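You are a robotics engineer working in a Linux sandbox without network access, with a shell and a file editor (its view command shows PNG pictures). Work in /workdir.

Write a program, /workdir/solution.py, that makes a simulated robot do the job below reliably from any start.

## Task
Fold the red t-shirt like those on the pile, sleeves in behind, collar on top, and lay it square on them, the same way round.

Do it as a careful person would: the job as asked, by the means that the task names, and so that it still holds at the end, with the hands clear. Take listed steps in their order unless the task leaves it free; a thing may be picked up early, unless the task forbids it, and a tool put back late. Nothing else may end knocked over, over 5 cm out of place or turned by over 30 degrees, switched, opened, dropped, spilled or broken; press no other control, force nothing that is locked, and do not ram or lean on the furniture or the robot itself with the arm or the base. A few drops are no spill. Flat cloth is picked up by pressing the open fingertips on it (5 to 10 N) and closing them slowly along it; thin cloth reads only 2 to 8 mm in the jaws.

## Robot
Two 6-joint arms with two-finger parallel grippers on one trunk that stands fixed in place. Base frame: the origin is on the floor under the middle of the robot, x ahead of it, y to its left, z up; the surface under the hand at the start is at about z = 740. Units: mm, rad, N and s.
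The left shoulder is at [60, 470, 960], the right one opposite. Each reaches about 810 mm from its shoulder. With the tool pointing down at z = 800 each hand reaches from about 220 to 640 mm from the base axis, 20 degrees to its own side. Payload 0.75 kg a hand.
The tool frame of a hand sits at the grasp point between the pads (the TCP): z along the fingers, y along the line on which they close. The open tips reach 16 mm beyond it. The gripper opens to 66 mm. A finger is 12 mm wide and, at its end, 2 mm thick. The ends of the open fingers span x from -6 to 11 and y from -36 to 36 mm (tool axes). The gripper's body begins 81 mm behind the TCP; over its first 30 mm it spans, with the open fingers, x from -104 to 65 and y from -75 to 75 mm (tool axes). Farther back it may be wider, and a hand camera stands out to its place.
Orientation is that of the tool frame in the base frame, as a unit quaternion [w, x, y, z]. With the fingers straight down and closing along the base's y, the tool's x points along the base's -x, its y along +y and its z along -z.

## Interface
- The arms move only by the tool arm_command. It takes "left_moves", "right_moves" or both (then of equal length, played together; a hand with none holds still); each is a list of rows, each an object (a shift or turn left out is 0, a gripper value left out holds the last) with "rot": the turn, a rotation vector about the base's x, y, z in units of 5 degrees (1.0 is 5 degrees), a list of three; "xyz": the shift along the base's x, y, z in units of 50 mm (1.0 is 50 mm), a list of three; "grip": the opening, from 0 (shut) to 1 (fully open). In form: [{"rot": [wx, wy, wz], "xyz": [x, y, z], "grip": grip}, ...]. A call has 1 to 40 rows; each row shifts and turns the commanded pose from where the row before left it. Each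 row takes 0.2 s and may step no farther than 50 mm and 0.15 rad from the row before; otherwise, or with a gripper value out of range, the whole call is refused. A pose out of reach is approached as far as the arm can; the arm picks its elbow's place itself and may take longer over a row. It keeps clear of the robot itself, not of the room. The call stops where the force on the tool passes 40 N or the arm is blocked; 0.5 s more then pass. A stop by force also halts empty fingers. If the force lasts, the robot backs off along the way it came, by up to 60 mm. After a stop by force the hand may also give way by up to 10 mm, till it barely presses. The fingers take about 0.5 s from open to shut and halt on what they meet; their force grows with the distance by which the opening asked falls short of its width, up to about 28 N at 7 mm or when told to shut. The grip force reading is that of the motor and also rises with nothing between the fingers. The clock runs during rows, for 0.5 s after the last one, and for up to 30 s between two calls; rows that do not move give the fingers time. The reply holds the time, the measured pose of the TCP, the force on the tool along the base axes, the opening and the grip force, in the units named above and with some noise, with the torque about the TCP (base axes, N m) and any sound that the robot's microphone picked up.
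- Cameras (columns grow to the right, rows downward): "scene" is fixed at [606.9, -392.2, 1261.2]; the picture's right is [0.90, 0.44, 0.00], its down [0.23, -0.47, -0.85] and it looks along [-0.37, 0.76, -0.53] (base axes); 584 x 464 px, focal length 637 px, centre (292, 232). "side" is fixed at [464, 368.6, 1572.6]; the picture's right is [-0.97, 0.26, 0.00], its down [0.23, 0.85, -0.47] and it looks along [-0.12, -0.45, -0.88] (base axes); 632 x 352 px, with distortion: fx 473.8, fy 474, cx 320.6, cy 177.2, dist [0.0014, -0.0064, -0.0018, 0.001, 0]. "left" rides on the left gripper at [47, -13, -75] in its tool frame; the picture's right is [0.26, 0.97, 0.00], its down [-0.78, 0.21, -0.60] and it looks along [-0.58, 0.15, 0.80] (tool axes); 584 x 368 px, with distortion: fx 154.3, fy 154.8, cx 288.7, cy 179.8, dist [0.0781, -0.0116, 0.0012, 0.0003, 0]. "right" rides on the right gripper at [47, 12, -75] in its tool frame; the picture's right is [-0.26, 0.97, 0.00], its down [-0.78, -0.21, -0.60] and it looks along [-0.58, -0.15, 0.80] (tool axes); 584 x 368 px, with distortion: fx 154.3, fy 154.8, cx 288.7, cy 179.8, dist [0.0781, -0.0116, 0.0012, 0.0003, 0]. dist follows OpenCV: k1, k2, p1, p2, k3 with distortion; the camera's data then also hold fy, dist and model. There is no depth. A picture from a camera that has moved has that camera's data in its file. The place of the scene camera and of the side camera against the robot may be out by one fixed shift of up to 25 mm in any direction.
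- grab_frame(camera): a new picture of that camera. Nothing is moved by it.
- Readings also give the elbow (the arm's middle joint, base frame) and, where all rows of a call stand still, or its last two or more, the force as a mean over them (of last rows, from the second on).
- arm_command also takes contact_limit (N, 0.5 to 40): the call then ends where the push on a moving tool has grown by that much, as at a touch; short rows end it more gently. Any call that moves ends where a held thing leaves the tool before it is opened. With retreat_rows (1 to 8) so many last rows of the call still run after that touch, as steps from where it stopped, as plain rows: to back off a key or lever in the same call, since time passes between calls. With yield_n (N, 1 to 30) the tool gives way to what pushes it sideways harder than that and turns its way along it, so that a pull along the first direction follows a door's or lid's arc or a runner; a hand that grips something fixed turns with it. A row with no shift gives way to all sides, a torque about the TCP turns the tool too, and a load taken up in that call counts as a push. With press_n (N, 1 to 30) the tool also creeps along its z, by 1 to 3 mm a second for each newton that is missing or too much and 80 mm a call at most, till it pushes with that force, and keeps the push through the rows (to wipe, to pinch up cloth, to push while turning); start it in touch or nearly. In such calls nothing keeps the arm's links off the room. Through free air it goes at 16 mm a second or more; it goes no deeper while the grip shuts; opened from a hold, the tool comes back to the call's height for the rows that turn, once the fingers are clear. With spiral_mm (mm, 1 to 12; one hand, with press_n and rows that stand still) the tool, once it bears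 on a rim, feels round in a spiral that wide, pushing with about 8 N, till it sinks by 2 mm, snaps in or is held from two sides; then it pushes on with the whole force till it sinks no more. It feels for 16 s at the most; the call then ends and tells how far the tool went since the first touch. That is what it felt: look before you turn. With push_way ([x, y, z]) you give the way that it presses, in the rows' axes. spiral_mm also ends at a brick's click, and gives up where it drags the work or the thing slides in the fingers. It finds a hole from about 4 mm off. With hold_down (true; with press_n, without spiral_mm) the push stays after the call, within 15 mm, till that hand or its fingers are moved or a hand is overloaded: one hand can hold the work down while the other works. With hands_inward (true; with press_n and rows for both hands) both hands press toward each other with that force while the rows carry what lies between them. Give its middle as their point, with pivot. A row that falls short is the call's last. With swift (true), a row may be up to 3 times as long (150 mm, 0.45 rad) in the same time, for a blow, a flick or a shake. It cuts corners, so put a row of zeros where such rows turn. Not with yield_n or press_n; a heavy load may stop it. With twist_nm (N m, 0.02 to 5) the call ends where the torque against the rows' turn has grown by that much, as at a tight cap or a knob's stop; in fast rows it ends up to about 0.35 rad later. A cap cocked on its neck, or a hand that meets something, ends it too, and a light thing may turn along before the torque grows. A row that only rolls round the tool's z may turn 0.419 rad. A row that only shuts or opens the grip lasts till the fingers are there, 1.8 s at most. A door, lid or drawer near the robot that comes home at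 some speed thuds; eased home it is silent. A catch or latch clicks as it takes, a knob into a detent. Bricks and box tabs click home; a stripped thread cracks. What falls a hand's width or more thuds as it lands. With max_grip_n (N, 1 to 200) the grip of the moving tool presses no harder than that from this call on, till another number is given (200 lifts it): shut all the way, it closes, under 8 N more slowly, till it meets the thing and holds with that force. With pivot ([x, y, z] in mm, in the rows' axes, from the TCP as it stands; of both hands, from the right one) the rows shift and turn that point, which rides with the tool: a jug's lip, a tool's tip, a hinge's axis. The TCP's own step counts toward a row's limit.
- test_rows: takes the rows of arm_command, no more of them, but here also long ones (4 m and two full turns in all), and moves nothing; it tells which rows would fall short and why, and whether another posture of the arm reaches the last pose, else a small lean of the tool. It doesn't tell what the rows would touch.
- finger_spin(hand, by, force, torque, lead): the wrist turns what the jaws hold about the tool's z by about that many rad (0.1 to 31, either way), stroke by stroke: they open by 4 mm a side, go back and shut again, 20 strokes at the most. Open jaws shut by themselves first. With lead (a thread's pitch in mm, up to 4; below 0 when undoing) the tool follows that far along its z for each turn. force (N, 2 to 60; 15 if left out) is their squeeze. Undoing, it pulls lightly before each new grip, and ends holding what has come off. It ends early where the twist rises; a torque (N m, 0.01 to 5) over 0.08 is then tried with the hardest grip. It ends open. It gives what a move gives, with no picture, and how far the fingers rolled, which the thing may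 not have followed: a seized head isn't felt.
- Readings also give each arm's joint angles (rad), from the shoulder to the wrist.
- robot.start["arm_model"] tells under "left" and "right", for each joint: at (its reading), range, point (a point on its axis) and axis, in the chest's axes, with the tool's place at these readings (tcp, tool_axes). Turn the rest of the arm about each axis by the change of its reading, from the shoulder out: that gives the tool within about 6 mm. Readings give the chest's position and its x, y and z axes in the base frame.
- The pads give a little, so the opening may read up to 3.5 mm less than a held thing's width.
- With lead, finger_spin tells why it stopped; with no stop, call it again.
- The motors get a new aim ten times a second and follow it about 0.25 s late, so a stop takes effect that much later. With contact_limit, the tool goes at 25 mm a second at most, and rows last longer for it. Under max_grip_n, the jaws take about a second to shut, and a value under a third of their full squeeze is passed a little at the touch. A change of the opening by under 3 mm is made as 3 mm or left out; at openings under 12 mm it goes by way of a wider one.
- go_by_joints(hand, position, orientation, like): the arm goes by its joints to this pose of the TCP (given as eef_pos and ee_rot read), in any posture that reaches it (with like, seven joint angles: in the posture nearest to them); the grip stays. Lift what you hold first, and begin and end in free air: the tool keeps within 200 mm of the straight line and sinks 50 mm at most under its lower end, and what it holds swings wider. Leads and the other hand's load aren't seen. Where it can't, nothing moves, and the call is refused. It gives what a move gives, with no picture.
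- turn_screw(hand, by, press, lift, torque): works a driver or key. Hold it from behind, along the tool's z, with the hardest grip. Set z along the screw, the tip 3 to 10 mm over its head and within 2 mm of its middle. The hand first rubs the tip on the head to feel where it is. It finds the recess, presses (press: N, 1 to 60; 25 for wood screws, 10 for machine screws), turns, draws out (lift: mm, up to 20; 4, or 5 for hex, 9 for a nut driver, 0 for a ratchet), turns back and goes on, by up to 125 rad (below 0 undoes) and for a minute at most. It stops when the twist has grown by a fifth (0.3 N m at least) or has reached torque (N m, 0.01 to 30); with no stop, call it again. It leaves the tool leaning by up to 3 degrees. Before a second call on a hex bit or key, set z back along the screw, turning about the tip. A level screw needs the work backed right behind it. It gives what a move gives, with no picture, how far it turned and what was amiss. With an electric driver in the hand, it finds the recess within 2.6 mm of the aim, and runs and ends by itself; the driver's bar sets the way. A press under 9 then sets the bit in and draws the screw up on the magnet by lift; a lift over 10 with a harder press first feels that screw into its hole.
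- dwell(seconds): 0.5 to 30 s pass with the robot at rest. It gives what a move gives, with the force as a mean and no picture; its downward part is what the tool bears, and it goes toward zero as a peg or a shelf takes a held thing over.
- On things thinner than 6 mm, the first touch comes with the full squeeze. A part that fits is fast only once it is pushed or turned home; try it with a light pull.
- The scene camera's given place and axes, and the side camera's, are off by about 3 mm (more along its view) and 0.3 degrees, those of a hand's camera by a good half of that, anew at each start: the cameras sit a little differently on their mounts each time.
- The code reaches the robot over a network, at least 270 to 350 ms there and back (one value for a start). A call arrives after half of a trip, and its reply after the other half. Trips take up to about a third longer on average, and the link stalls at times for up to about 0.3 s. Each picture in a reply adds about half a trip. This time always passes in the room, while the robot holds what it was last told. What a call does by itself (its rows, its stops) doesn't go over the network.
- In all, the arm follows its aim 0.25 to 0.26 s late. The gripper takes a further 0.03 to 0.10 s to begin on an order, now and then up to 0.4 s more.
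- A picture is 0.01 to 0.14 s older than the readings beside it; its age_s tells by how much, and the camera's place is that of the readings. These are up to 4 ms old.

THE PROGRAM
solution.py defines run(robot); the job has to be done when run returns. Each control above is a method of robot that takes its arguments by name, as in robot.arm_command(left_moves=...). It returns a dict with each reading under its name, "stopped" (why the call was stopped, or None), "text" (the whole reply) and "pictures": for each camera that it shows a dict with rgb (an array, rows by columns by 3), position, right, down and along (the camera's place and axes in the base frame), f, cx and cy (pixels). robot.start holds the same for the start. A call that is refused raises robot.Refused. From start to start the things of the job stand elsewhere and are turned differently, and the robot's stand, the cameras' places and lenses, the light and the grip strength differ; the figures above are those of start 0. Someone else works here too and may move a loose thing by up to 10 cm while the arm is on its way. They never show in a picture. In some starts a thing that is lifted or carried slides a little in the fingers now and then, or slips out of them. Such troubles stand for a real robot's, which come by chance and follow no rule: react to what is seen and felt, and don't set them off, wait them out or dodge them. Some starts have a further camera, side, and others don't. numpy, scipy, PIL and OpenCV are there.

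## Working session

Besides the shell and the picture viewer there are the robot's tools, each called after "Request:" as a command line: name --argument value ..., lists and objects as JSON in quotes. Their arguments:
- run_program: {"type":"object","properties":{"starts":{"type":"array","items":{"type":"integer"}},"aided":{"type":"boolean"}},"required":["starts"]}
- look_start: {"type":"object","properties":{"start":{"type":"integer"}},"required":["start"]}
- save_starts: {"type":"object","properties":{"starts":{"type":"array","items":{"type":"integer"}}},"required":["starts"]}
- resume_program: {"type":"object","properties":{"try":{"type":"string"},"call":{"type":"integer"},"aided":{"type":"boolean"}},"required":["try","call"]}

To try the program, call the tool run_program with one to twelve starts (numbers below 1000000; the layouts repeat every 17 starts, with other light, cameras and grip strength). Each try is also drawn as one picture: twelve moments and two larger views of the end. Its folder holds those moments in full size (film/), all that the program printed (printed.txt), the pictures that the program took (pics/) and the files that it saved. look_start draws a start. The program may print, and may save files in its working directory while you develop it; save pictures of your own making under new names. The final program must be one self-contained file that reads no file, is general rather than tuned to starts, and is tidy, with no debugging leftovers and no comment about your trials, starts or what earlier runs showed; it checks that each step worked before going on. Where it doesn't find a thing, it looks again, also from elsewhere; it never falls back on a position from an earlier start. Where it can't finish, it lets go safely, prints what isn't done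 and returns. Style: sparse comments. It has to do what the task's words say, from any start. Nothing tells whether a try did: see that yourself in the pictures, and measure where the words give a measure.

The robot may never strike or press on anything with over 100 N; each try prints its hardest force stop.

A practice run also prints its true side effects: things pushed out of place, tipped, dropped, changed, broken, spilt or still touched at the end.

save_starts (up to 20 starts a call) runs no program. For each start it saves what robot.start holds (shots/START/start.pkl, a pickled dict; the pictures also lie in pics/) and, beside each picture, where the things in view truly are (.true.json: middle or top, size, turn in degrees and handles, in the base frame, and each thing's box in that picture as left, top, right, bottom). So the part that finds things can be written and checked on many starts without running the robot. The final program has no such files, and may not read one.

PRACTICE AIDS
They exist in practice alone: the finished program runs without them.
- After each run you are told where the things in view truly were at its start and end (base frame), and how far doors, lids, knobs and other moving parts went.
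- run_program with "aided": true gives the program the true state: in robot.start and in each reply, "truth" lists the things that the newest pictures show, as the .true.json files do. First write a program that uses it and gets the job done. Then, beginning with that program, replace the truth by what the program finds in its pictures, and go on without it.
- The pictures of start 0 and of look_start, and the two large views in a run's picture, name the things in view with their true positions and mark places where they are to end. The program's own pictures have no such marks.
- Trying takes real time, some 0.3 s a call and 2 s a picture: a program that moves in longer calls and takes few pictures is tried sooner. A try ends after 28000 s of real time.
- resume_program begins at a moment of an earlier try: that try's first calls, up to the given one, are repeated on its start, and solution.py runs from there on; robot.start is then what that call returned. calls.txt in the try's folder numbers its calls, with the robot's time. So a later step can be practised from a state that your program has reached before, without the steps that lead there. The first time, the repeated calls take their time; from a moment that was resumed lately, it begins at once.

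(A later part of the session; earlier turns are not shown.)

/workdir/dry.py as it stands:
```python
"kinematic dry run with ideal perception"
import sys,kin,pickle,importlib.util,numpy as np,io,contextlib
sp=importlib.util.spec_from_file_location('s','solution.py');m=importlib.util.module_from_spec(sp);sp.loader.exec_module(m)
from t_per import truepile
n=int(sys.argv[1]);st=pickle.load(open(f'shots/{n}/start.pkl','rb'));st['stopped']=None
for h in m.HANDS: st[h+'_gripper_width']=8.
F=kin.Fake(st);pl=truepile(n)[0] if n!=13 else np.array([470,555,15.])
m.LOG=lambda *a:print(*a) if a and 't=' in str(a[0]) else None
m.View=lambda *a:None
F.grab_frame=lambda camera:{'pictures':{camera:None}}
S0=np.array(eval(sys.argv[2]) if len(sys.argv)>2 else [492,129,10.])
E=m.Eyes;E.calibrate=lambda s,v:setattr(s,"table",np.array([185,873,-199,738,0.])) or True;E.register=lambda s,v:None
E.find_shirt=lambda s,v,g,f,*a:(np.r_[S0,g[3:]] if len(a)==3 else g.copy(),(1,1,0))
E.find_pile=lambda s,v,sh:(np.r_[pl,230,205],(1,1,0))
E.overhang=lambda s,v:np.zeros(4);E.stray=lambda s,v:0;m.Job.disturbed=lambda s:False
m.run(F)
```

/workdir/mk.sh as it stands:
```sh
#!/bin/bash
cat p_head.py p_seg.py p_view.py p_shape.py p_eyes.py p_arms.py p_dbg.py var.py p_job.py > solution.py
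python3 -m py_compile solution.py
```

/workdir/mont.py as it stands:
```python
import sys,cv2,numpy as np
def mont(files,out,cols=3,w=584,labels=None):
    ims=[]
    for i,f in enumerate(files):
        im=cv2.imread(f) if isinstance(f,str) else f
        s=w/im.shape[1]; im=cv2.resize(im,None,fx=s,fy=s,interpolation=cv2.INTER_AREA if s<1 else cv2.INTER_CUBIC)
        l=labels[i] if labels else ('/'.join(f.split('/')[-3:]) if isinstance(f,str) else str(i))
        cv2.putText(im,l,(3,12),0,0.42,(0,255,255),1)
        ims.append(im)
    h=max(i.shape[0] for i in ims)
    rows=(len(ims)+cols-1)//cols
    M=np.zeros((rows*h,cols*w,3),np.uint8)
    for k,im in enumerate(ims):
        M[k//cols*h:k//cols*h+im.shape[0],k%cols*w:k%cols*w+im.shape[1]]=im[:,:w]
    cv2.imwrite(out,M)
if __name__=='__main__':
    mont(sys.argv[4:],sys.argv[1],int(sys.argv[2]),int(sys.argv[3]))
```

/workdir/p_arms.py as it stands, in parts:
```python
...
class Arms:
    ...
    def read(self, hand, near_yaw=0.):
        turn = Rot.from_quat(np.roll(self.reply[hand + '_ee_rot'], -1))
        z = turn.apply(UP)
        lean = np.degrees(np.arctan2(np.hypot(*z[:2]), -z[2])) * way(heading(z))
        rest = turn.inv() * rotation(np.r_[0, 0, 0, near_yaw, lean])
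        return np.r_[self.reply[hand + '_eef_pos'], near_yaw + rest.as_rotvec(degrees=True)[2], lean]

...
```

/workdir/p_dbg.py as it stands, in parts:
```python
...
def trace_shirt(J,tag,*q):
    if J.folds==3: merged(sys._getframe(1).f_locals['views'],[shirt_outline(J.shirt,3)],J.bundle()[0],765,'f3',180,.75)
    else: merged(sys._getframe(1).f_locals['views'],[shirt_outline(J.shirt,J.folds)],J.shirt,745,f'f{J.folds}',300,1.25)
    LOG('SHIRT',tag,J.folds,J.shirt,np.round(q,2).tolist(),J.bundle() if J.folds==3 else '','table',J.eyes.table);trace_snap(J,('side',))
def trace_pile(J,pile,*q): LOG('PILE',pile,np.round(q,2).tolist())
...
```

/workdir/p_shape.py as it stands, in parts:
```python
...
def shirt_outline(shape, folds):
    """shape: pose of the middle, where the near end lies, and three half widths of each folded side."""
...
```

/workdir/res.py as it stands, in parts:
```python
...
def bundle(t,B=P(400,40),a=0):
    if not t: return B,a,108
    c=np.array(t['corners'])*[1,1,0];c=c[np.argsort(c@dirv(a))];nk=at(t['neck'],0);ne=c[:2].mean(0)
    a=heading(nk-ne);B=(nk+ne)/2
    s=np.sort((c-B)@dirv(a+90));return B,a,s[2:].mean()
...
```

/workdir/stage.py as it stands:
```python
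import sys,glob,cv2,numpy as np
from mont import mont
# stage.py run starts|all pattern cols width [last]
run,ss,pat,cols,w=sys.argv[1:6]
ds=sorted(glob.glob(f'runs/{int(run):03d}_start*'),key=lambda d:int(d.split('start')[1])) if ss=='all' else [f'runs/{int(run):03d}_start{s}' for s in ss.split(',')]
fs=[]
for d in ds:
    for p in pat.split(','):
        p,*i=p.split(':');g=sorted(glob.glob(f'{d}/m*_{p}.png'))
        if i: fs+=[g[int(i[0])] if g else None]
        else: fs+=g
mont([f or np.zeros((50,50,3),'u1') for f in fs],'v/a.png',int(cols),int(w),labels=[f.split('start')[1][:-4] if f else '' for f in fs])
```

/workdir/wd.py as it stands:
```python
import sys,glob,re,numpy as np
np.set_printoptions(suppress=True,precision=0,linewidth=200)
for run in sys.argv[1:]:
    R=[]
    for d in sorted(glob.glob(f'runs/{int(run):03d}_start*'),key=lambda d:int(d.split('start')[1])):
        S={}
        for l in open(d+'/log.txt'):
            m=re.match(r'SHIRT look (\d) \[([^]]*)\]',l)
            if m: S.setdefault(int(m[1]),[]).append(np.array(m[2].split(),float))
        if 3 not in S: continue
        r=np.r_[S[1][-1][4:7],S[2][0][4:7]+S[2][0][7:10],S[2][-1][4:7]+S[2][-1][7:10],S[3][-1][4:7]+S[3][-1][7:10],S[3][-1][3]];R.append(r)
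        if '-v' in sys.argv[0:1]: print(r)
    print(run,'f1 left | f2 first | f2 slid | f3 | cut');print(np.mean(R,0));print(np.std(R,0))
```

```bash
cd /workdir && python3 - <<'E'
s=open('p_dbg.py').read()
s=s.replace("J.bundle()[0],765","shirt_outline(J.shirt,3).mean(0),765").replace("J.bundle() if J.folds==3 else ''","''")
open('p_dbg.py','w').write(s)
E
./mk.sh && for s in 0 1 2 3 4 5 6 7 8 9 11 12; do echo == $s; python3 dry.py $s 2>&1 | grep -v ' t=' | tail -5; done
```

```text
== 0
   [left] rows 16 ikerr 0.0 dq 0.15 clear 85 reach 555 q4 -0.12..-0.00 q5 1.02..1.96 q6 -1.78..0.21 
   [left] rows 5 ikerr 0.0 dq 0.07 clear 89 reach 420 q4 -0.14..-0.12 q5 0.83..1.01 q6 0.22..0.25 
   [left] rows 10 ikerr 0.0 dq 0.02 clear 89 reach 413 q4 -0.14..-0.14 q5 0.83..0.84 q6 0.25..0.31 
   [left] rows 4 ikerr 0.0 dq 0.08 clear 109 reach 428 q4 -0.14..-0.12 q5 0.87..1.06 q6 0.26..0.31 
   [left] rows 20 ikerr 0.0 dq 0.15 clear 93 reach 558 q4 -0.12..-0.00 q5 1.08..1.98 q6 -1.81..0.22 
== 1
   [left] rows 9 ikerr 0.0 dq 0.15 clear 96 reach 515 q4 -0.13..-0.00 q5 0.93..1.88 q6 -1.90..-1.50 
   [left] rows 5 ikerr 0.0 dq 0.08 clear 108 reach 357 q4 -0.16..-0.13 q5 0.70..0.91 q6 -1.49..-1.45 
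   [left] rows 10 ikerr 0.0 dq 0.04 clear 102 reach 371 q4 -0.16..-0.15 q5 0.70..0.75 q6 -1.46..-1.45 
   [left] rows 4 ikerr 0.0 dq 0.09 clear 102 reach 382 q4 -0.15..-0.12 q5 0.78..0.98 q6 -1.50..-1.47 
   [left] rows 12 ikerr 0.0 dq 0.16 clear 96 reach 523 q4 -0.12..-0.00 q5 1.02..1.92 q6 -1.91..-1.53 
== 2
   [left] rows 5 ikerr 0.0 dq 0.08 clear 93 reach 348 q4 -0.14..-0.11 q5 0.68..0.91 q6 -1.67..-1.63 
   [left] rows 5 ikerr 0.0 dq 0.09 clear 93 reach 346 q4 -0.13..-0.11 q5 0.71..0.94 q6 -1.65..-1.50 
   [left] rows 5 ikerr 0.0 dq 0.08 clear 120 reach 344 q4 -0.14..-0.11 q5 0.69..0.92 q6 -1.50..-1.46 
   [left] rows 4 ikerr 0.0 dq 0.09 clear 120 reach 346 q4 -0.13..-0.11 q5 0.72..0.94 q6 -1.50..-1.47 
   [left] rows 13 ikerr 0.0 dq 0.15 clear 79 reach 511 q4 -0.10..-0.00 q5 0.97..1.91 q6 -1.99..-1.53 
== 3
   [left] rows 14 ikerr 0.0 dq 0.16 clear 68 reach 526 q4 -0.13..-0.00 q5 0.95..1.91 q6 -1.89..-0.12 
   [left] rows 5 ikerr 0.0 dq 0.07 clear 108 reach 375 q4 -0.15..-0.13 q5 0.74..0.94 q6 -0.11..-0.08 
   [left] rows 10 ikerr 0.0 dq 0.03 clear 79 reach 368 q4 -0.15..-0.15 q5 0.74..0.74 q6 -0.16..-0.08 
   [left] rows 4 ikerr 0.0 dq 0.09 clear 80 reach 384 q4 -0.15..-0.12 q5 0.77..0.98 q6 -0.18..-0.16 
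   [left] rows 18 ikerr 0.0 dq 0.15 clear 58 reach 530 q4 -0.12..-0.00 q5 1.00..1.93 q6 -1.93..-0.22 
== 4
   [left] rows 5 ikerr 0.0 dq 0.08 clear 112 reach 381 q4 -0.13..-0.11 q5 0.73..0.94 q6 -1.78..-1.75 
   [left] rows 5 ikerr 0.0 dq 0.08 clear 112 reach 374 q4 -0.12..-0.11 q5 0.76..0.96 q6 -1.77..-1.63 
   [left] rows 5 ikerr 0.0 dq 0.08 clear 132 reach 371 q4 -0.13..-0.11 q5 0.72..0.94 q6 -1.63..-1.59 
   [left] rows 4 ikerr 0.0 dq 0.09 clear 141 reach 373 q4 -0.13..-0.11 q5 0.75..0.96 q6 -1.63..-1.60 
   [left] rows 13 ikerr 0.0 dq 0.16 clear 94 reach 532 q4 -0.10..-0.00 q5 0.99..1.93 q6 -1.90..-1.64 
== 5
   [left] rows 5 ikerr 0.0 dq 0.06 clear 53 reach 460 q4 -0.11..-0.10 q5 0.93..1.10 q6 -1.45..-1.43 
   [left] rows 5 ikerr 0.0 dq 0.07 clear 53 reach 469 q4 -0.11..-0.09 q5 0.95..1.15 q6 -1.44..-1.33 
   [left] rows 5 ikerr 0.0 dq 0.06 clear 105 reach 467 q4 -0.11..-0.10 q5 0.95..1.13 q6 -1.33..-1.31 
   [left] rows 4 ikerr 0.0 dq 0.07 clear 105 reach 469 q4 -0.10..-0.09 q5 0.98..1.15 q6 -1.33..-1.31 
   [left] rows 13 ikerr 0.0 dq 0.18 clear 104 reach 587 q4 -0.09..-0.00 q5 1.17..2.08 q6 -1.81..-1.35 
== 6
   [left] rows 9 ikerr 0.0 dq 0.14 clear 122 reach 510 q4 -0.13..-0.00 q5 0.95..1.88 q6 -1.81..-1.31 
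   [left] rows 5 ikerr 0.0 dq 0.07 clear 123 reach 371 q4 -0.16..-0.13 q5 0.73..0.94 q6 -1.30..-1.26 
   [left] rows 10 ikerr 0.0 dq 0.04 clear 111 reach 357 q4 -0.17..-0.16 q5 0.69..0.73 q6 -1.26..-1.24 
   [left] rows 4 ikerr 0.0 dq 0.10 clear 112 reach 356 q4 -0.16..-0.13 q5 0.72..0.96 q6 -1.30..-1.24 
   [left] rows 12 ikerr 0.0 dq 0.17 clear 123 reach 517 q4 -0.12..-0.00 q5 1.00..1.92 q6 -1.83..-1.32 
== 7
   [left] rows 5 ikerr 0.0 dq 0.07 clear 106 reach 414 q4 -0.12..-0.10 q5 0.80..0.99 q6 -1.77..-1.74 
   [left] rows 5 ikerr 0.0 dq 0.08 clear 106 reach 407 q4 -0.12..-0.10 q5 0.82..1.01 q6 -1.76..-1.63 
   [left] rows 5 ikerr 0.0 dq 0.07 clear 132 reach 404 q4 -0.12..-0.10 q5 0.79..0.99 q6 -1.63..-1.60 
   [left] rows 4 ikerr 0.0 dq 0.08 clear 141 reach 406 q4 -0.12..-0.10 q5 0.81..1.01 q6 -1.63..-1.61 
   [left] rows 13 ikerr 0.0 dq 0.17 clear 86 reach 555 q4 -0.10..-0.00 q5 1.03..1.97 q6 -1.89..-1.64 
== 8
   [left] rows 5 ikerr 0.0 dq 0.08 clear 70 reach 376 q4 -0.13..-0.10 q5 0.72..0.93 q6 -1.84..-1.81 
   [left] rows 5 ikerr 0.0 dq 0.09 clear 70 reach 368 q4 -0.12..-0.11 q5 0.74..0.94 q6 -1.83..-1.69 
   [left] rows 5 ikerr 0.0 dq 0.08 clear 125 reach 362 q4 -0.13..-0.11 q5 0.70..0.92 q6 -1.69..-1.65 
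   [left] rows 4 ikerr 0.0 dq 0.09 clear 125 reach 364 q4 -0.13..-0.11 q5 0.73..0.94 q6 -1.69..-1.66 
   [left] rows 13 ikerr 0.0 dq 0.15 clear 104 reach 519 q4 -0.10..-0.00 q5 0.98..1.92 q6 -1.89..-1.70 
== 9
   [left] rows 5 ikerr 0.0 dq 0.08 clear 67 reach 368 q4 -0.13..-0.10 q5 0.70..0.91 q6 -1.86..-1.83 
   [left] rows 5 ikerr 0.0 dq 0.09 clear 67 reach 360 q4 -0.12..-0.11 q5 0.73..0.93 q6 -1.85..-1.70 
   [left] rows 5 ikerr 0.0 dq 0.08 clear 122 reach 354 q4 -0.14..-0.11 q5 0.69..0.91 q6 -1.70..-1.66 
   [left] rows 4 ikerr 0.0 dq 0.09 clear 122 reach 356 q4 -0.13..-0.11 q5 0.72..0.93 q6 -1.70..-1.67 
   [left] rows 13 ikerr 0.0 dq 0.15 clear 101 reach 513 q4 -0.10..-0.00 q5 0.97..1.91 q6 -1.91..-1.72 
== 11
   [left] rows 5 ikerr 0.0 dq 0.08 clear 64 reach 386 q4 -0.13..-0.11 q5 0.75..0.96 q6 -1.66..-1.63 
   [left] rows 5 ikerr 0.0 dq 0.08 clear 64 reach 384 q4 -0.12..-0.11 q5 0.78..0.98 q6 -1.65..-1.52 
   [left] rows 5 ikerr 0.0 dq 0.08 clear 118 reach 382 q4 -0.13..-0.11 q5 0.76..0.96 q6 -1.51..-1.48 
   [left] rows 4 ikerr 0.0 dq 0.09 clear 118 reach 384 q4 -0.12..-0.11 q5 0.78..0.98 q6 -1.52..-1.49 
   [left] rows 13 ikerr 0.0 dq 0.15 clear 108 reach 529 q4 -0.10..-0.00 q5 1.01..1.93 q6 -1.86..-1.53 
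== 12
   [left] rows 5 ikerr 0.0 dq 0.06 clear 60 reach 496 q4 -0.10..-0.10 q5 1.00..1.17 q6 -1.64..-1.62 
   [left] rows 5 ikerr 0.0 dq 0.07 clear 60 reach 495 q4 -0.10..-0.09 q5 1.02..1.19 q6 -1.63..-1.52 
   [left] rows 5 ikerr 0.0 dq 0.06 clear 114 reach 493 q4 -0.10..-0.10 q5 1.00..1.17 q6 -1.52..-1.50 
   [left] rows 4 ikerr 0.0 dq 0.07 clear 114 reach 495 q4 -0.10..-0.09 q5 1.02..1.19 q6 -1.52..-1.51 
   [left] rows 13 ikerr 0.0 dq 0.17 clear 105 reach 590 q4 -0.09..-0.00 q5 1.21..1.97 q6 -1.80..-1.54 
```

Request:
run_program --starts '[0,1,2,3,4,5,6,7,8,9,11,12]' --aided true

```text
start 0: the program ran to its end; ended at 237 s after 109 calls; force stops 0; side effects: none; picture: runs/013_start0/film.png
truly, at the start (base frame, mm): red t-shirt middle [514.0, 132.0, 742.0], its own corners (two of the hem, then the upper outer ends) [[226.0, 266.0, 742.0], [290.0, -93.0, 743.0], [687.0, -117.0, 743.0], [591.0, 424.0, 743.0]], the middle of its top edge [735.0, 170.0, 742.0], 100% lying open; folded red t-shirt middle [463.0, 547.0, 771.0], turned -72.0 degrees; folded red t-shirt middle [473.0, 560.0, 750.0], turned -74.0 degrees
truly, at the end (base frame, mm): red t-shirt middle [467.0, 531.0, 791.0], its own corners (two of the hem, then the upper outer ends) [[526.0, 614.0, 791.0], [567.0, 454.0, 767.0], [580.0, 467.0, 758.0], [527.0, 566.0, 782.0]], the middle of its top edge [564.0, 573.0, 783.0], 31% lying open; folded red t-shirt middle [463.0, 547.0, 771.0], turned -72.0 degrees; folded red t-shirt middle [473.0, 560.0, 750.0], turned -74.0 degrees

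start 1: the program ran to its end; ended at 194 s after 100 calls; force stops 0; side effects: none; picture: runs/013_start1/film.png
truly, at the start (base frame, mm): red t-shirt middle [514.0, 132.0, 742.0], its own corners (two of the hem, then the upper outer ends) [[226.0, 266.0, 742.0], [290.0, -93.0, 743.0], [687.0, -117.0, 743.0], [591.0, 424.0, 743.0]], the middle of its top edge [735.0, 170.0, 742.0], 100% lying open; folded red t-shirt middle [402.0, 564.0, 771.0], turned -78.0 degrees; folded red t-shirt middle [413.0, 577.0, 750.0], turned -81.0 degrees
truly, at the end (base frame, mm): red t-shirt middle [405.0, 561.0, 800.0], its own corners (two of the hem, then the upper outer ends) [[481.0, 645.0, 787.0], [519.0, 536.0, 787.0], [438.0, 640.0, 797.0], [433.0, 528.0, 799.0]], the middle of its top edge [500.0, 591.0, 784.0], 23% lying open; folded red t-shirt middle [402.0, 564.0, 771.0], turned -78.0 degrees; folded red t-shirt middle [413.0, 577.0, 750.0], turned -81.0 degrees

start 2: the program ran to its end; ended at 212 s after 96 calls; force stops 0; side effects: none; picture: runs/013_start2/film.png
truly, at the start (base frame, mm): red t-shirt middle [514.0, 132.0, 742.0], its own corners (two of the hem, then the upper outer ends) [[226.0, 266.0, 742.0], [290.0, -93.0, 743.0], [687.0, -117.0, 743.0], [591.0, 424.0, 743.0]], the middle of its top edge [735.0, 170.0, 742.0], 100% lying open; folded red t-shirt middle [375.0, 581.0, 771.0], turned -83.0 degrees; folded red t-shirt middle [387.0, 590.0, 750.0], turned -86.0 degrees
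truly, at the end (base frame, mm): red t-shirt middle [371.0, 568.0, 792.0], its own corners (two of the hem, then the upper outer ends) [[466.0, 708.0, 764.0], [480.0, 528.0, 793.0], [456.0, 557.0, 787.0], [415.0, 573.0, 787.0]], the middle of its top edge [476.0, 568.0, 783.0], 30% lying open; folded red t-shirt middle [375.0, 581.0, 771.0], turned -83.0 degrees; folded red t-shirt middle [387.0, 590.0, 750.0], turned -86.0 degrees

start 3: the program ran to its end; ended at 232 s after 102 calls; force stops 0; side effects: none; picture: runs/013_start3/film.png
truly, at the start (base frame, mm): red t-shirt middle [514.0, 132.0, 742.0], its own corners (two of the hem, then the upper outer ends) [[226.0, 266.0, 742.0], [290.0, -93.0, 743.0], [687.0, -117.0, 743.0], [591.0, 424.0, 743.0]], the middle of its top edge [735.0, 170.0, 742.0], 100% lying open; folded red t-shirt middle [411.0, 574.0, 771.0], turned -89.0 degrees; folded red t-shirt middle [420.0, 577.0, 750.0], turned -92.0 degrees
truly, at the end (base frame, mm): red t-shirt middle [401.0, 560.0, 792.0], its own corners (two of the hem, then the upper outer ends) [[462.0, 679.0, 783.0], [509.0, 510.0, 789.0], [482.0, 580.0, 790.0], [437.0, 543.0, 787.0]], the middle of its top edge [511.0, 565.0, 783.0], 28% lying open; folded red t-shirt middle [411.0, 574.0, 771.0], turned -89.0 degrees; folded red t-shirt middle [420.0, 577.0, 750.0], turned -92.0 degrees

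start 4: the program ran to its end; ended at 188 s after 90 calls; force stops 0; side effects: none; picture: runs/013_start4/film.png
truly, at the start (base frame, mm): red t-shirt middle [514.0, 132.0, 742.0], its own corners (two of the hem, then the upper outer ends) [[226.0, 266.0, 742.0], [290.0, -93.0, 743.0], [687.0, -116.0, 743.0], [591.0, 424.0, 743.0]], the middle of its top edge [734.0, 171.0, 742.0], 100% lying open; folded red t-shirt middle [417.0, 566.0, 771.0], turned -93.0 degrees; folded red t-shirt middle [426.0, 566.0, 750.0], turned -96.0 degrees
truly, at the end (base frame, mm): red t-shirt middle [407.0, 565.0, 794.0], its own corners (two of the hem, then the upper outer ends) [[517.0, 643.0, 787.0], [512.0, 500.0, 786.0], [476.0, 593.0, 789.0], [449.0, 543.0, 787.0]], the middle of its top edge [523.0, 563.0, 783.0], 28% lying open; folded red t-shirt middle [417.0, 566.0, 771.0], turned -93.0 degrees

start 5: the program ran to its end; ended at 244 s after 106 calls; force stops 0; side effects: none; picture: runs/013_start5/film.png
truly, at the start (base frame, mm): red t-shirt middle [514.0, 132.0, 742.0], its own corners (two of the hem, then the upper outer ends) [[226.0, 266.0, 742.0], [290.0, -93.0, 743.0], [687.0, -117.0, 743.0], [591.0, 424.0, 743.0]], the middle of its top edge [735.0, 170.0, 742.0], 100% lying open; folded red t-shirt middle [503.0, 555.0, 771.0], turned -70.0 degrees; folded red t-shirt middle [511.0, 567.0, 750.0], turned -72.0 degrees
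truly, at the end (base frame, mm): red t-shirt middle [496.0, 535.0, 792.0], its own corners (two of the hem, then the upper outer ends) [[578.0, 671.0, 790.0], [616.0, 517.0, 789.0], [581.0, 518.0, 790.0], [550.0, 567.0, 787.0]], the middle of its top edge [591.0, 589.0, 792.0], 29% lying open; folded red t-shirt middle [503.0, 555.0, 771.0], turned -70.0 degrees; folded red t-shirt middle [511.0, 567.0, 750.0], turned -72.0 degrees

start 6: the program ran to its end; ended at 199 s after 97 calls; force stops 0; side effects: none; picture: runs/013_start6/film.png
truly, at the start (base frame, mm): red t-shirt middle [514.0, 132.0, 742.0], its own corners (two of the hem, then the upper outer ends) [[226.0, 266.0, 742.0], [290.0, -93.0, 743.0], [687.0, -117.0, 743.0], [591.0, 424.0, 743.0]], the middle of its top edge [735.0, 170.0, 742.0], 100% lying open; folded red t-shirt middle [401.0, 537.0, 771.0], turned -71.0 degrees; folded red t-shirt middle [410.0, 549.0, 750.0], turned -74.0 degrees
truly, at the end (base frame, mm): red t-shirt middle [385.0, 522.0, 794.0], its own corners (two of the hem, then the upper outer ends) [[462.0, 637.0, 786.0], [500.0, 524.0, 788.0], [448.0, 550.0, 787.0], [403.0, 564.0, 786.0]], the middle of its top edge [476.0, 576.0, 788.0], 27% lying open; folded red t-shirt middle [401.0, 537.0, 771.0], turned -71.0 degrees; folded red t-shirt middle [410.0, 549.0, 750.0], turned -74.0 degrees

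start 7: the program ran to its end; ended at 185 s after 90 calls; force stops 0; side effects: none; picture: runs/013_start7/film.png
truly, at the start (base frame, mm): red t-shirt middle [514.0, 132.0, 742.0], its own corners (two of the hem, then the upper outer ends) [[226.0, 266.0, 742.0], [290.0, -93.0, 743.0], [687.0, -117.0, 743.0], [591.0, 424.0, 743.0]], the middle of its top edge [735.0, 170.0, 742.0], 100% lying open; folded red t-shirt middle [450.0, 574.0, 771.0], turned -92.0 degrees; folded red t-shirt middle [459.0, 576.0, 750.0], turned -94.0 degrees
truly, at the end (base frame, mm): red t-shirt middle [442.0, 570.0, 793.0], its own corners (two of the hem, then the upper outer ends) [[560.0, 644.0, 789.0], [553.0, 518.0, 791.0], [510.0, 596.0, 788.0], [491.0, 549.0, 787.0]], the middle of its top edge [558.0, 564.0, 786.0], 29% lying open; folded red t-shirt middle [450.0, 575.0, 771.0], turned -92.0 degrees; folded red t-shirt middle [459.0, 576.0, 750.0], turned -94.0 degrees

start 8: the program ran to its end; ended at 286 s after 129 calls; force stops 0; side effects: none; picture: runs/013_start8/film.png
truly, at the start (base frame, mm): red t-shirt middle [514.0, 132.0, 742.0], its own corners (two of the hem, then the upper outer ends) [[226.0, 266.0, 742.0], [290.0, -93.0, 743.0], [687.0, -117.0, 743.0], [591.0, 424.0, 743.0]], the middle of its top edge [735.0, 170.0, 742.0], 100% lying open; folded red t-shirt middle [398.0, 556.0, 771.0], turned -89.0 degrees
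truly, at the end (base frame, mm): red t-shirt middle [404.0, 559.0, 793.0], its own corners (two of the hem, then the upper outer ends) [[483.0, 621.0, 783.0], [522.0, 507.0, 785.0], [479.0, 552.0, 791.0], [445.0, 533.0, 788.0]], the middle of its top edge [510.0, 564.0, 783.0], 29% lying open; folded red t-shirt middle [398.0, 562.0, 771.0], turned -87.0 degrees; folded red t-shirt middle [407.0, 561.0, 750.0], turned -91.0 degrees

start 9: the program ran to its end; ended at 189 s after 88 calls; force stops 0; side effects: none; picture: runs/013_start9/film.png
truly, at the start (base frame, mm): red t-shirt middle [514.0, 132.0, 742.0], its own corners (two of the hem, then the upper outer ends) [[226.0, 266.0, 742.0], [290.0, -93.0, 743.0], [687.0, -117.0, 743.0], [591.0, 424.0, 743.0]], the middle of its top edge [735.0, 170.0, 742.0], 100% lying open; folded red t-shirt middle [388.0, 559.0, 771.0], turned -89.0 degrees; folded red t-shirt middle [397.0, 563.0, 750.0], turned -91.0 degrees
truly, at the end (base frame, mm): red t-shirt middle [378.0, 558.0, 793.0], its own corners (two of the hem, then the upper outer ends) [[481.0, 636.0, 790.0], [500.0, 529.0, 786.0], [430.0, 593.0, 791.0], [424.0, 577.0, 787.0]], the middle of its top edge [495.0, 567.0, 783.0], 28% lying open; folded red t-shirt middle [388.0, 566.0, 771.0], turned -87.0 degrees; folded red t-shirt middle [397.0, 564.0, 750.0], turned -91.0 degrees

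start 11: the program ran to its end; ended at 195 s after 89 calls; force stops 0; side effects: none; picture: runs/013_start11/film.png
truly, at the start (base frame, mm): red t-shirt middle [514.0, 132.0, 742.0], its own corners (two of the hem, then the upper outer ends) [[226.0, 266.0, 742.0], [290.0, -93.0, 743.0], [687.0, -117.0, 743.0], [591.0, 424.0, 743.0]], the middle of its top edge [735.0, 170.0, 742.0], 100% lying open; folded red t-shirt middle [417.0, 552.0, 771.0], turned -80.0 degrees; folded red t-shirt middle [428.0, 565.0, 750.0], turned -83.0 degrees
truly, at the end (base frame, mm): red t-shirt middle [420.0, 542.0, 792.0], its own corners (two of the hem, then the upper outer ends) [[489.0, 605.0, 783.0], [554.0, 447.0, 754.0], [501.0, 507.0, 791.0], [454.0, 536.0, 787.0]], the middle of its top edge [519.0, 559.0, 783.0], 29% lying open; folded red t-shirt middle [417.0, 552.0, 771.0], turned -80.0 degrees; folded red t-shirt middle [428.0, 565.0, 750.0], turned -83.0 degrees

start 12: the program ran to its end; ended at 184 s after 88 calls; force stops 0; side effects: none; picture: runs/013_start12/film.png
truly, at the start (base frame, mm): red t-shirt middle [514.0, 132.0, 742.0], its own corners (two of the hem, then the upper outer ends) [[226.0, 266.0, 742.0], [290.0, -93.0, 743.0], [687.0, -117.0, 743.0], [591.0, 424.0, 743.0]], the middle of its top edge [735.0, 170.0, 742.0], 100% lying open; folded red t-shirt middle [533.0, 557.0, 771.0], turned -81.0 degrees; folded red t-shirt middle [545.0, 569.0, 750.0], turned -84.0 degrees
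truly, at the end (base frame, mm): red t-shirt middle [521.0, 551.0, 797.0], its own corners (two of the hem, then the upper outer ends) [[616.0, 602.0, 784.0], [619.0, 499.0, 783.0], [568.0, 590.0, 800.0], [565.0, 536.0, 787.0]], the middle of its top edge [623.0, 576.0, 783.0], 24% lying open; folded red t-shirt middle [533.0, 557.0, 771.0], turned -81.0 degrees; folded red t-shirt middle [545.0, 569.0, 750.0], turned -84.0 degrees
```

```bash
cd /workdir && python3 tr.py 13; python3 stage.py 13 all f3:-1,end:0,end:-1 6 300
```

```text
== 0 LAYOUT 0 {'nudge': (0, -20)} cams ['scene', 'right', 'left', 'side']
   look 3  [266.6  26.1  -1.9 232.   95.8 103.5 113.9  66.6  79.4 111.3] sides [171. 237. 245. 216.] top 780.0 corners [[274, 125], [266, -46], [498, -93], [488, 152]]
   end sides [206. 224. 205. 194.] top 825.0 pile moved [0. 0. 0.] corners [[-112, -101], [81, -175], [106, 48], [-94, 92]] z [792. 767. 809. 788.] neck [103.  -7.]
   end sides [193. 208. 285. 175.] top 822.0 pile moved [0. 0. 0.] corners [[-97, 87], [-114, -105], [83, -173], [76, 112]] z [792. 791. 746. 782.] neck [103. -11.]
   end sides [214. 280. 180. 182.] top 822.0 pile moved [0. 0. 0.] corners [[-118, -90], [80, -170], [80, 110], [-100, 91]] z [801. 755. 790. 789.] neck [104.  -6.]
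== 1 LAYOUT 1 {'scoop': (55, 45, 68, 25), 'end': 58, 'nudge': (20, 0)} cams ['scene', 'right', 'left', 'side']
      pinch        t=119.7 real=1145 stopped in row 11 (right hand): the held thing left the tool; the commanded pose is now the measured one | l [463.8 1
   look 3  [266.5  34.3  -0.8 249.7  99.2  95.8  91.9  75.2  77.   88.5] sides [223. 192. 215. 171.] top 783.0 corners [[281, -41], [503, -63], [502, 129], [287, 130]]
   end sides [177. 187. 198. 181.] top 836.0 pile moved [0. 0. 0.] corners [[-96, 67], [-83, -109], [102, -90], [81, 107]] z [797. 787. 798. 794.] neck [100.   6.]
   end sides [173. 192. 202. 172.] top 837.0 pile moved [0. 0. 0.] corners [[-90, 66], [-80, -107], [111, -85], [75, 114]] z [801. 790. 802. 800.] neck [101.   6.]
== 2 LAYOUT 2 {'scoop': (55, 40, 52, 34), 'end': 70, 'pats': (55, 0, -55)} cams ['scene', 'right', 'left', 'side']
      pinch        t=68.0 real=745 stopped in row 12 (right hand): the held thing left the tool; the commanded pose is now the measured one | l [477.9 295
   look 3  [240.4  38.8  -0.1 257.6  90.1 107.1 122.8  81.8  89.4 102.8] sides [178. 234. 239. 213.] top 787.0 corners [[278, 134], [256, -43], [488, -70], [488, 169]]
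   end sides [184. 229. 257. 218.] top 819.0 pile moved [0. 0. 0.] corners [[-110, 85], [-126, -98], [98, -142], [106, 115]] z [794. 789. 791. 764.] neck [ 99. -25.]
== 3 LAYOUT 3 {'scoop': (60, 36, 58, 32), 'end': 68, 'nudge': (0, 20)} cams ['scene', 'right', 'left', 'side']
      pinch        t=68.9 real=770 stopped in row 11 (right hand): the held thing left the tool; the commanded pose is now the measured one | l [484.9 289
   look 3  [244.4  33.1   4.1 254.7  90.5 115.3 119.8  82.   94.1 105. ] sides [176. 227. 253. 230.] top 780.0 corners [[261, 128], [267, -48], [494, -63], [482, 190]]
   end sides [180. 228. 242. 197.] top 818.0 pile moved [0. 0. 0.] corners [[-118, 71], [-126, -109], [101, -136], [77, 105]] z [790. 791. 783. 792.] neck [104. -17.]
   end sides [178. 214. 238. 198.] top 818.0 pile moved [0. 0. 0.] corners [[-119, 72], [-123, -106], [90, -133], [77, 105]] z [788. 788. 788. 792.] neck [100. -11.]
== 4 LAYOUT 4 {'carry': 0, 'pats': (55, 0, -55)} cams ['scene', 'right', 'left', 'side']
   look 3  [263.9  41.3  -3.7 247.5  96.1  97.4 117.2  81.1  85.5 100.7] sides [228. 220. 211. 182.] top 779.0 corners [[260, -43], [485, -77], [494, 143], [283, 138]]
   end sides [210. 235. 186. 188.] top 820.0 pile moved [0. 0. 0.] corners [[-121, -94], [87, -118], [87, 118], [-97, 92]] z [804. 800. 781. 792.] neck [106.   3.]
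== 5 LAYOUT 5 {'scoop': (55, 45, 68, 25), 'end': 58, 'carry': 0} cams ['scene', 'right', 'left', 'side']
      pinch        t=72.2 real=794 stopped in row 12 (right hand): the held thing left the tool; the commanded pose is now the measured one | l [486.6 296
   look 3  [248.3  42.7   1.7 249.5  85.1  97.1 105.9  87.   99.6 105.6] sides [173. 225. 199. 244.] top 784.0 corners [[260, 127], [260, -46], [485, -51], [503, 147]]
   end sides [176. 223. 213. 227.] top 820.0 pile moved [0. 0. 0.] corners [[-117, 65], [-126, -110], [96, -131], [109, 81]] z [791. 784. 794. 792.] neck [92. -2.]
   end sides [176. 223. 213. 227.] top 820.0 pile moved [0. 0. 0.] corners [[-117, 65], [-126, -110], [96, -131], [109, 81]] z [791. 784. 794. 792.] neck [92. -2.]
   end sides [173. 223. 211. 233.] top 820.0 pile moved [0. 0. 0.] corners [[-118, 64], [-127, -108], [95, -127], [114, 83]] z [790. 790. 799. 800.] neck [94.  2.]
== 6 LAYOUT 6 {'high': 125, 'nudge': (-20, 0)} cams ['scene', 'right', 'left', 'side']
      pinch        t=67.8 real=791 stopped in row 12 (left hand): the held thing left the tool; the commanded pose is now the measured one | l [487.8 287.
   look 3  [260.9  39.   -1.6 249.4  88.7  98.2 108.5  77.6  83.2 108.3] sides [174. 225. 213. 209.] top 782.0 corners [[285, 130], [271, -43], [494, -69], [494, 144]]
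   end sides [187. 221. 246. 179.] top 820.0 pile moved [0. 0. 0.] corners [[-95, 79], [-118, -106], [102, -126], [79, 119]] z [794. 793. 798. 794.] neck [107.  14.]
   end sides [191. 212. 230. 182.] top 822.0 pile moved [0. 0. 0.] corners [[-109, 81], [-127, -110], [85, -118], [71, 111]] z [792. 799. 779. 802.] neck [84. 12.]
== 7 LAYOUT 7 {'scoop': (55, 45, 68, 25), 'end': 58, 'high': 125, 'pats': (55, 0, -55)} cams ['scene', 'right', 'left', 'side']
   look 3  [263.5  30.2   2.4 250.9  99.  109.6 111.6  80.4  87.9 101.8] sides [184. 221. 219. 219.] top 779.0 corners [[271, 127], [274, -57], [495, -71], [489, 148]]
   end sides [217. 238. 195. 191.] top 821.0 pile moved [0. 0. 0.] corners [[-122, -100], [94, -123], [90, 115], [-103, 89]] z [792. 796. 788. 788.] neck [108.  -6.]
== 8 LAYOUT 8 {'carry': 30, 'xspeed': 200} cams ['scene', 'right', 'left', 'side']
      pinch        t=39.5 real=374 stopped in row 11 (right hand): the held thing left the tool; the commanded pose is now the measured one | l [344.4 285
      pinch        t=67.7 real=721 stopped in row 12 (right hand): the held thing left the tool; the commanded pose is now the measured one | l [491.5 287
   look 3  [273.   47.6   4.1 216.5  88.4  88.4  89.8  84.   87.4  90.1] sides [186. 458. 201. 454.] top 762.0 corners [[238, 143], [249, -43], [707, -25], [691, 175]]
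   look 3  [275.1  48.5   3.2 215.5  88.1  90.4  92.3  83.6  87.9  89.3] sides [187. 458. 201. 452.] top 762.0 corners [[240, 145], [249, -42], [707, -25], [691, 175]]
   look 3  [281.5  46.6   3.6 210.9  89.7  92.7  93.9  83.9  88.   89.9] sides [190. 452. 200. 451.] top 762.0 corners [[240, 145], [252, -45], [704, -26], [690, 174]]
   look 3  [250.7  28.8   1.7 251.4 103.5 107.9 111.1  76.5  98.1 122.4] sides [188. 216. 234. 221.] top 776.0 corners [[257, 135], [263, -53], [477, -84], [477, 150]]
   end sides [199. 203. 242. 211.] top 817.0 pile moved [0. 0. 0.] corners [[-108, 105], [-100, -94], [100, -130], [103, 112]] z [791. 792. 785. 804.] neck [112.   6.]
== 9 LAYOUT 9 {'scoop': (55, 40, 52, 34), 'end': 70, 'high': 125, 'carry': 0, 'xspeed': 310} cams ['scene', 'right', 'left', 'side']
   look 3  [265.2  21.    3.9 247.8 104.7 110.2 115.6  73.1  87.2 105.4] sides [185. 223. 225. 211.] top 778.0 corners [[275, 128], [281, -57], [504, -65], [484, 159]]
   end sides [197. 216. 236. 193.] top 822.0 pile moved [0. 0. 0.] corners [[-118, 89], [-109, -108], [107, -111], [71, 123]] z [794. 790. 793. 787.] neck [107.   6.]
== 11 LAYOUT 11 {'scoop': (60, 36, 58, 32), 'end': 68, 'high': 170, 'prows': 20} cams ['scene', 'right', 'left', 'side']
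      pinch        t=41.9 real=370 stopped in row 19 (left hand): the held thing left the tool; the commanded pose is now the measured one | l [352.6 291.
   look 3  [262.   24.8   6.1 252.5 104.2 105.4 114.2  82.1  90.8  99.9] sides [191. 212. 208. 232.] top 773.0 corners [[262, 127], [289, -62], [501, -63], [493, 145]]
   end sides [198. 228. 238. 198.] top 818.0 pile moved [0. 0. 0.] corners [[-103, 101], [-109, -96], [117, -127], [95, 110]] z [791. 798. 754. 797.] neck [102. -11.]
== 12 LAYOUT 12 {'scoop': (55, 45, 68, 25), 'end': 58, 'carry': 30, 'prows': 7} cams ['scene', 'right', 'left', 'side']
   look 3  [263.5  34.6   4.1 257.   93.4  97.2  99.8  91.1  94.6 107.6] sides [185. 213. 211. 213.] top 776.0 corners [[276, 127], [288, -58], [501, -54], [487, 157]]
   end sides [185. 189. 221. 169.] top 827.0 pile moved [0. 0. 0.] corners [[-91, 80], [-110, -104], [79, -113], [76, 108]] z [805. 799. 804. 783.] neck [92.  5.]
```

View /workdir/v/a.png

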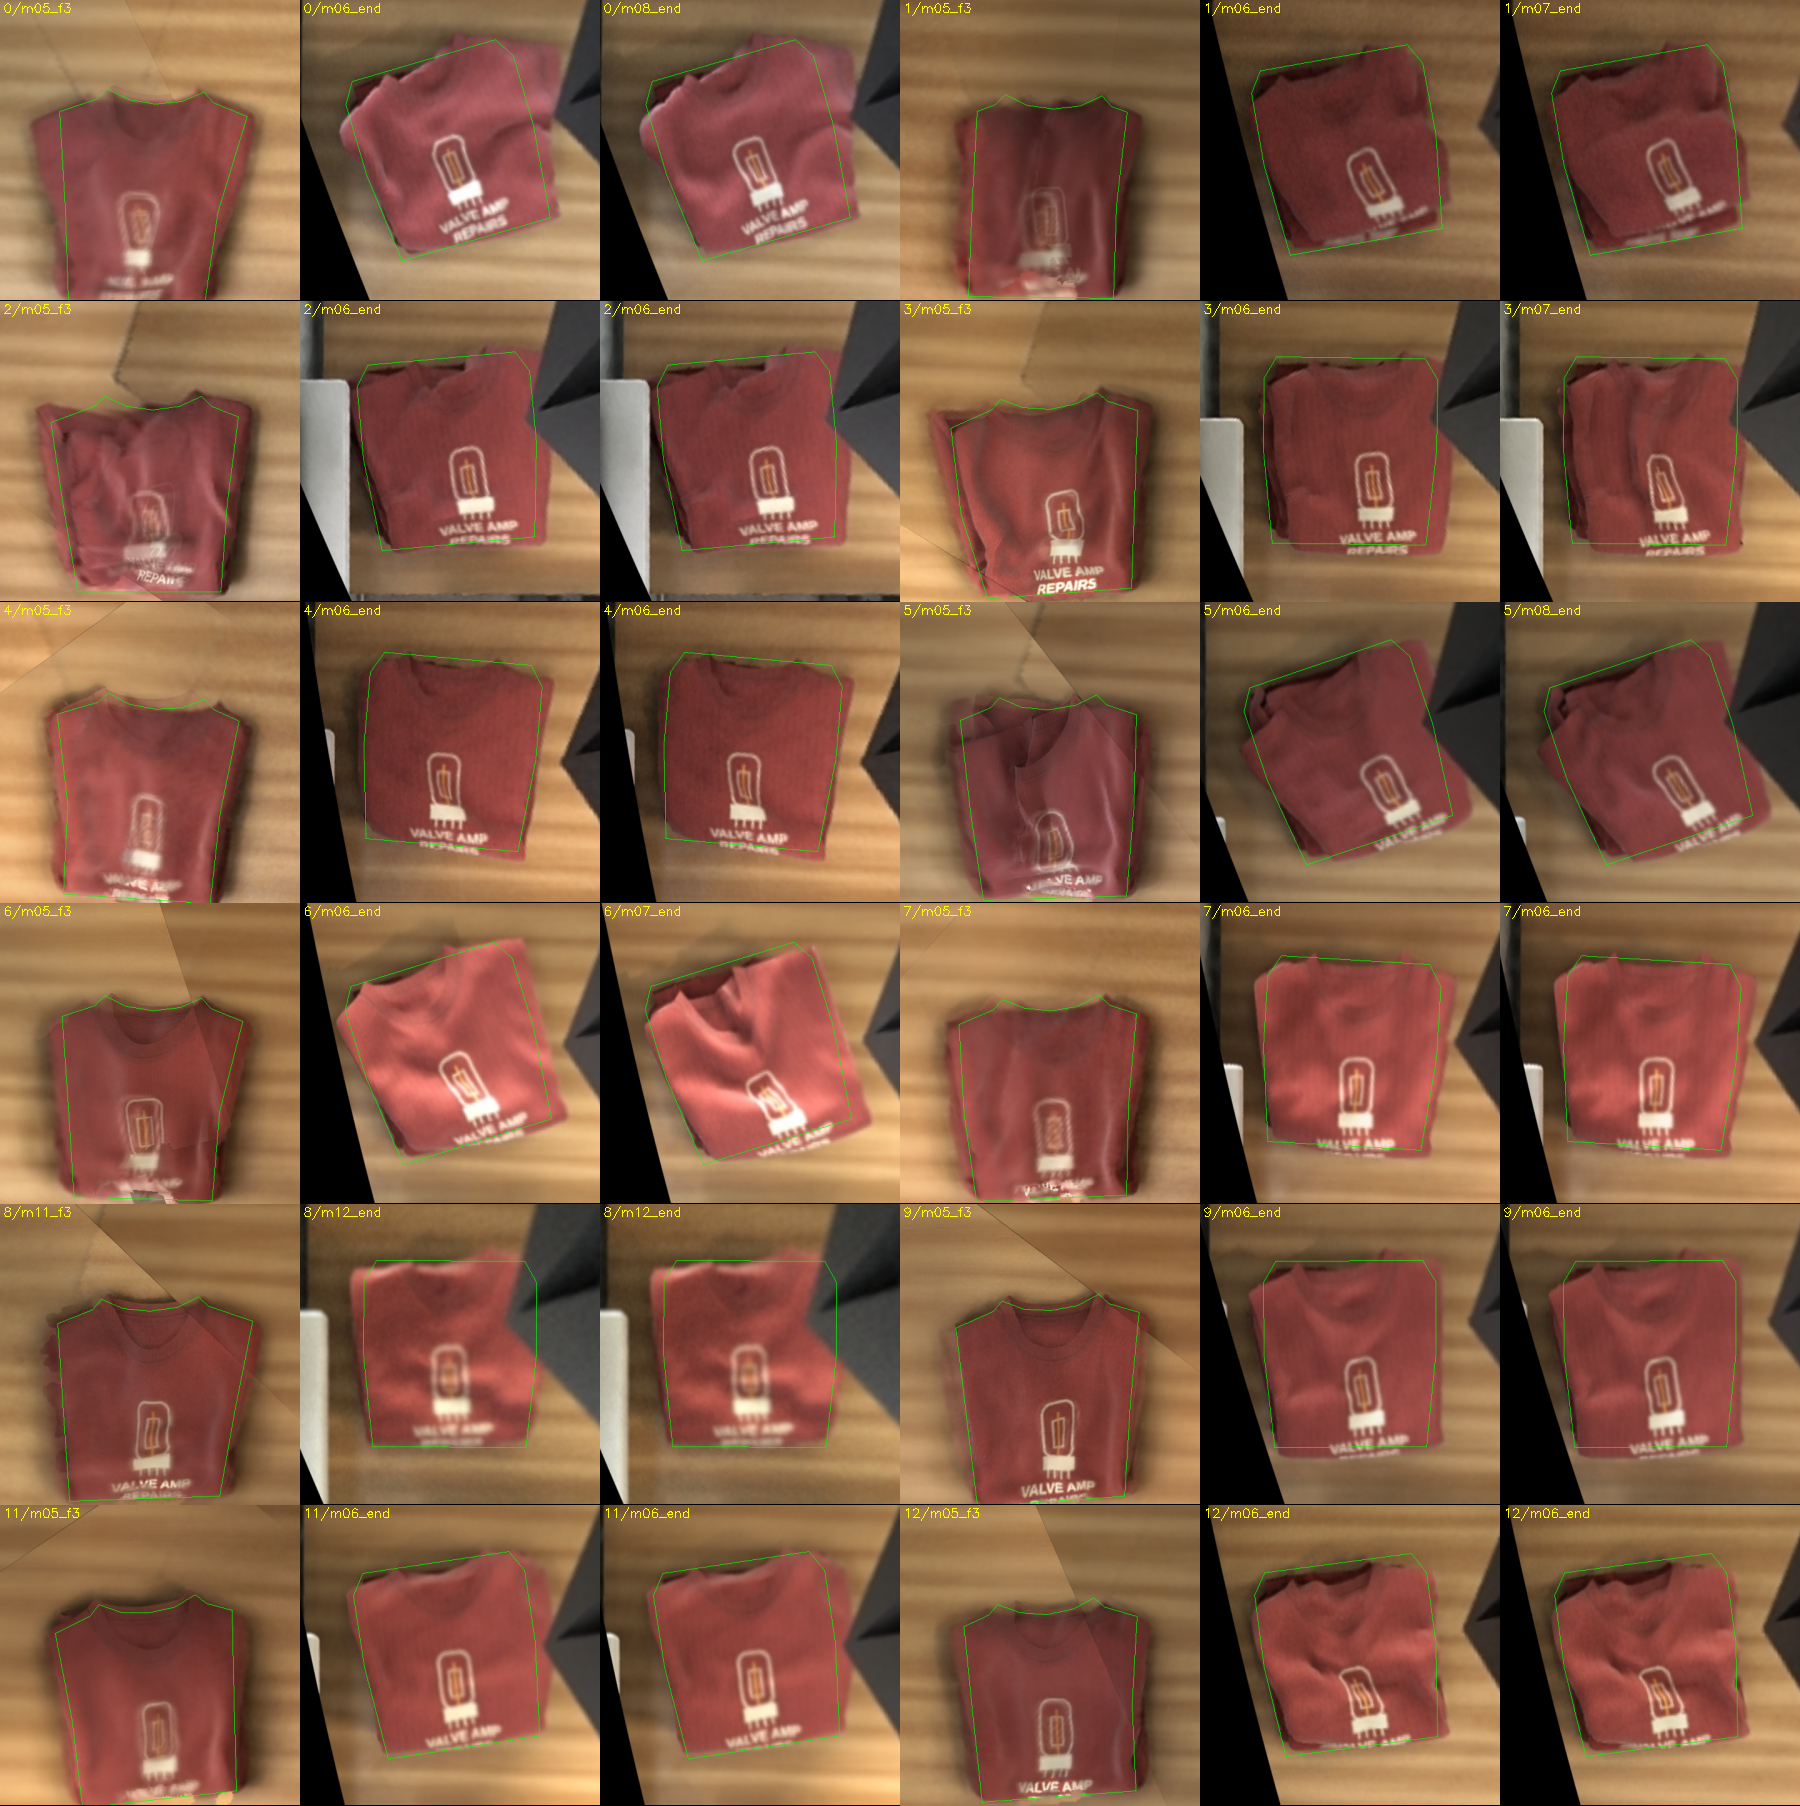

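```bash
cd /workdir && cat side.py; python3 wd.py 13; for s in 0 1 2 3 4 5 6 7 8 9 11 12; do echo == $s; grep -E 'gone|trace_end|NOT' runs/013_start$s/log.txt | tr '\n' ' ' | cut -c1-600; echo; done
```

```text
import sys,glob,re,os
from vis import *
from mont import mont
# side.py run starts idxs x y z r [cam]
run,ss,k,x,y,z,r=sys.argv[1:8];cam=sys.argv[8] if len(sys.argv)>8 else 'side';ims=[];lab=[];N=360
for s in ss.split(','):
    P=sorted(glob.glob(f'runs/{int(run):03d}_start{s}/pics/*_{cam}.png'))
    for i in k.split(','):
        g=P[int(i)]
        p=load(g);C=np.array([x,y,z],float);u,v=proj(p,C);R=p['f']*float(r)/np.linalg.norm(C-p['position'])
        M=np.array([[2*R/N,0,u-R],[0,2*R/N,v-R]],float);ims.append(cv2.warpAffine(p['rgb'][...,::-1].copy(),M,(N,N),flags=cv2.INTER_CUBIC|cv2.WARP_INVERSE_MAP));lab.append(s+' '+g[-13:])
mont(ims,'v/a.png',max(len(k.split(',')),4),N,lab)
13 f1 left | f2 first | f2 slid | f3 | cut
[ 92.  92.  91. 187. 184. 191. 187. 182. 190. 175. 193. 216. 250.]
[ 5.  3.  4.  5.  4.  5.  3.  5.  6.  7. 10. 13.  6.]
== 0
  gone 0 78202   gone 0 73334   gone 0 58105   gone 216 39567   gone 140 45418   gone 334 35203   trace_end over [-3.5 -1.3  1.4 13.9] stray 54.25   trace_end over [-3.4 -3.1 -0.4 19.7] stray 34.0   trace_end over [-2.5  3.9  1.6 17. ] stray 55.0 

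== 1
  gone 0 0   gone 0 5791   gone 0 9368   gone 0 1586   gone 0 0   gone 0 12522   trace_end over [-5.5  6.2 -3.5  2.8] stray 0.0   trace_end over [-5.3  5.2 -4.3  1.9] stray 0.0 

== 2
  gone 0 64761   gone 206 62358   gone 0 49916   gone 0 34082   gone 0 31052   gone 0 21430   trace_end over [-5.4 -0.2  4.5 12.3] stray 0.0 

== 3
  gone 0 69115   gone 197 67196   gone 0 54911   gone 220 37044   gone 128 32421   gone 0 23298   trace_end over [-6.1 -2.2 10.  18.1] stray 0.0   trace_end over [-6.7 -1.3 11.8  7.6] stray 0.0 

== 4
  gone 0 65389   gone 0 82977   gone 192 66544   gone 0 47635   gone 0 40923   gone 155 23286   trace_end over [-5.   8.   3.8  5.3] stray 0.0 

== 5
  gone 0 72831   gone 0 74221   gone 151 60837   gone 181 40905   gone 0 41461   gone 0 32549   trace_end over None stray 0.0   trace_end over [-6.9  1.5 10.7 19.6] stray 0.0   trace_end over [-5.9  4.2 11.2 17.5] stray 0.0 

== 6
  gone 0 71722   gone 0 63592   gone 0 50823   gone 3 31077   gone 262 43466   gone 74 28093   trace_end over [-1.6 11.6 -4.  14.1] stray 0.25   trace_end over [-4.8  4.5  7.9 11.2] stray 0.0 

== 7
  gone 0 57516   gone 0 67587   gone 0 52462   gone 0 36066   gone 0 35680   gone 0 18228   trace_end over [-2.4  5.8  4.8 11.6] stray 0.0 

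== 8
  gone 113 79510   gone 5 84666   gone 0 69305   gone 95 49811   gone 123 44903   gone 128 45025   gone 119 45168   gone 126 45146   gone 0 37511   trace_end over [-0.7 12.  -1.9  3.5] stray 0.0 

== 9
  gone 0 93458   gone 0 99695   gone 0 84672   gone 0 59805   gone 0 47851   gone 0 39769   trace_end over [-5.6 12.1 12.6  7. ] stray 0.0 

== 11
  gone 0 69552   gone 0 82166   gone 0 65221   gone 144 46791   gone 0 42692   gone 0 23535   trace_end over [-4.   8.1 -4.3 19.1] stray 0.0 

== 12
  gone 0 83001   gone 0 77964   gone 0 60851   gone 76 42467   gone 241 50698   gone 137 35985   trace_end over [-7.2  0.7 -3.8  2.4] stray 0.75 
```

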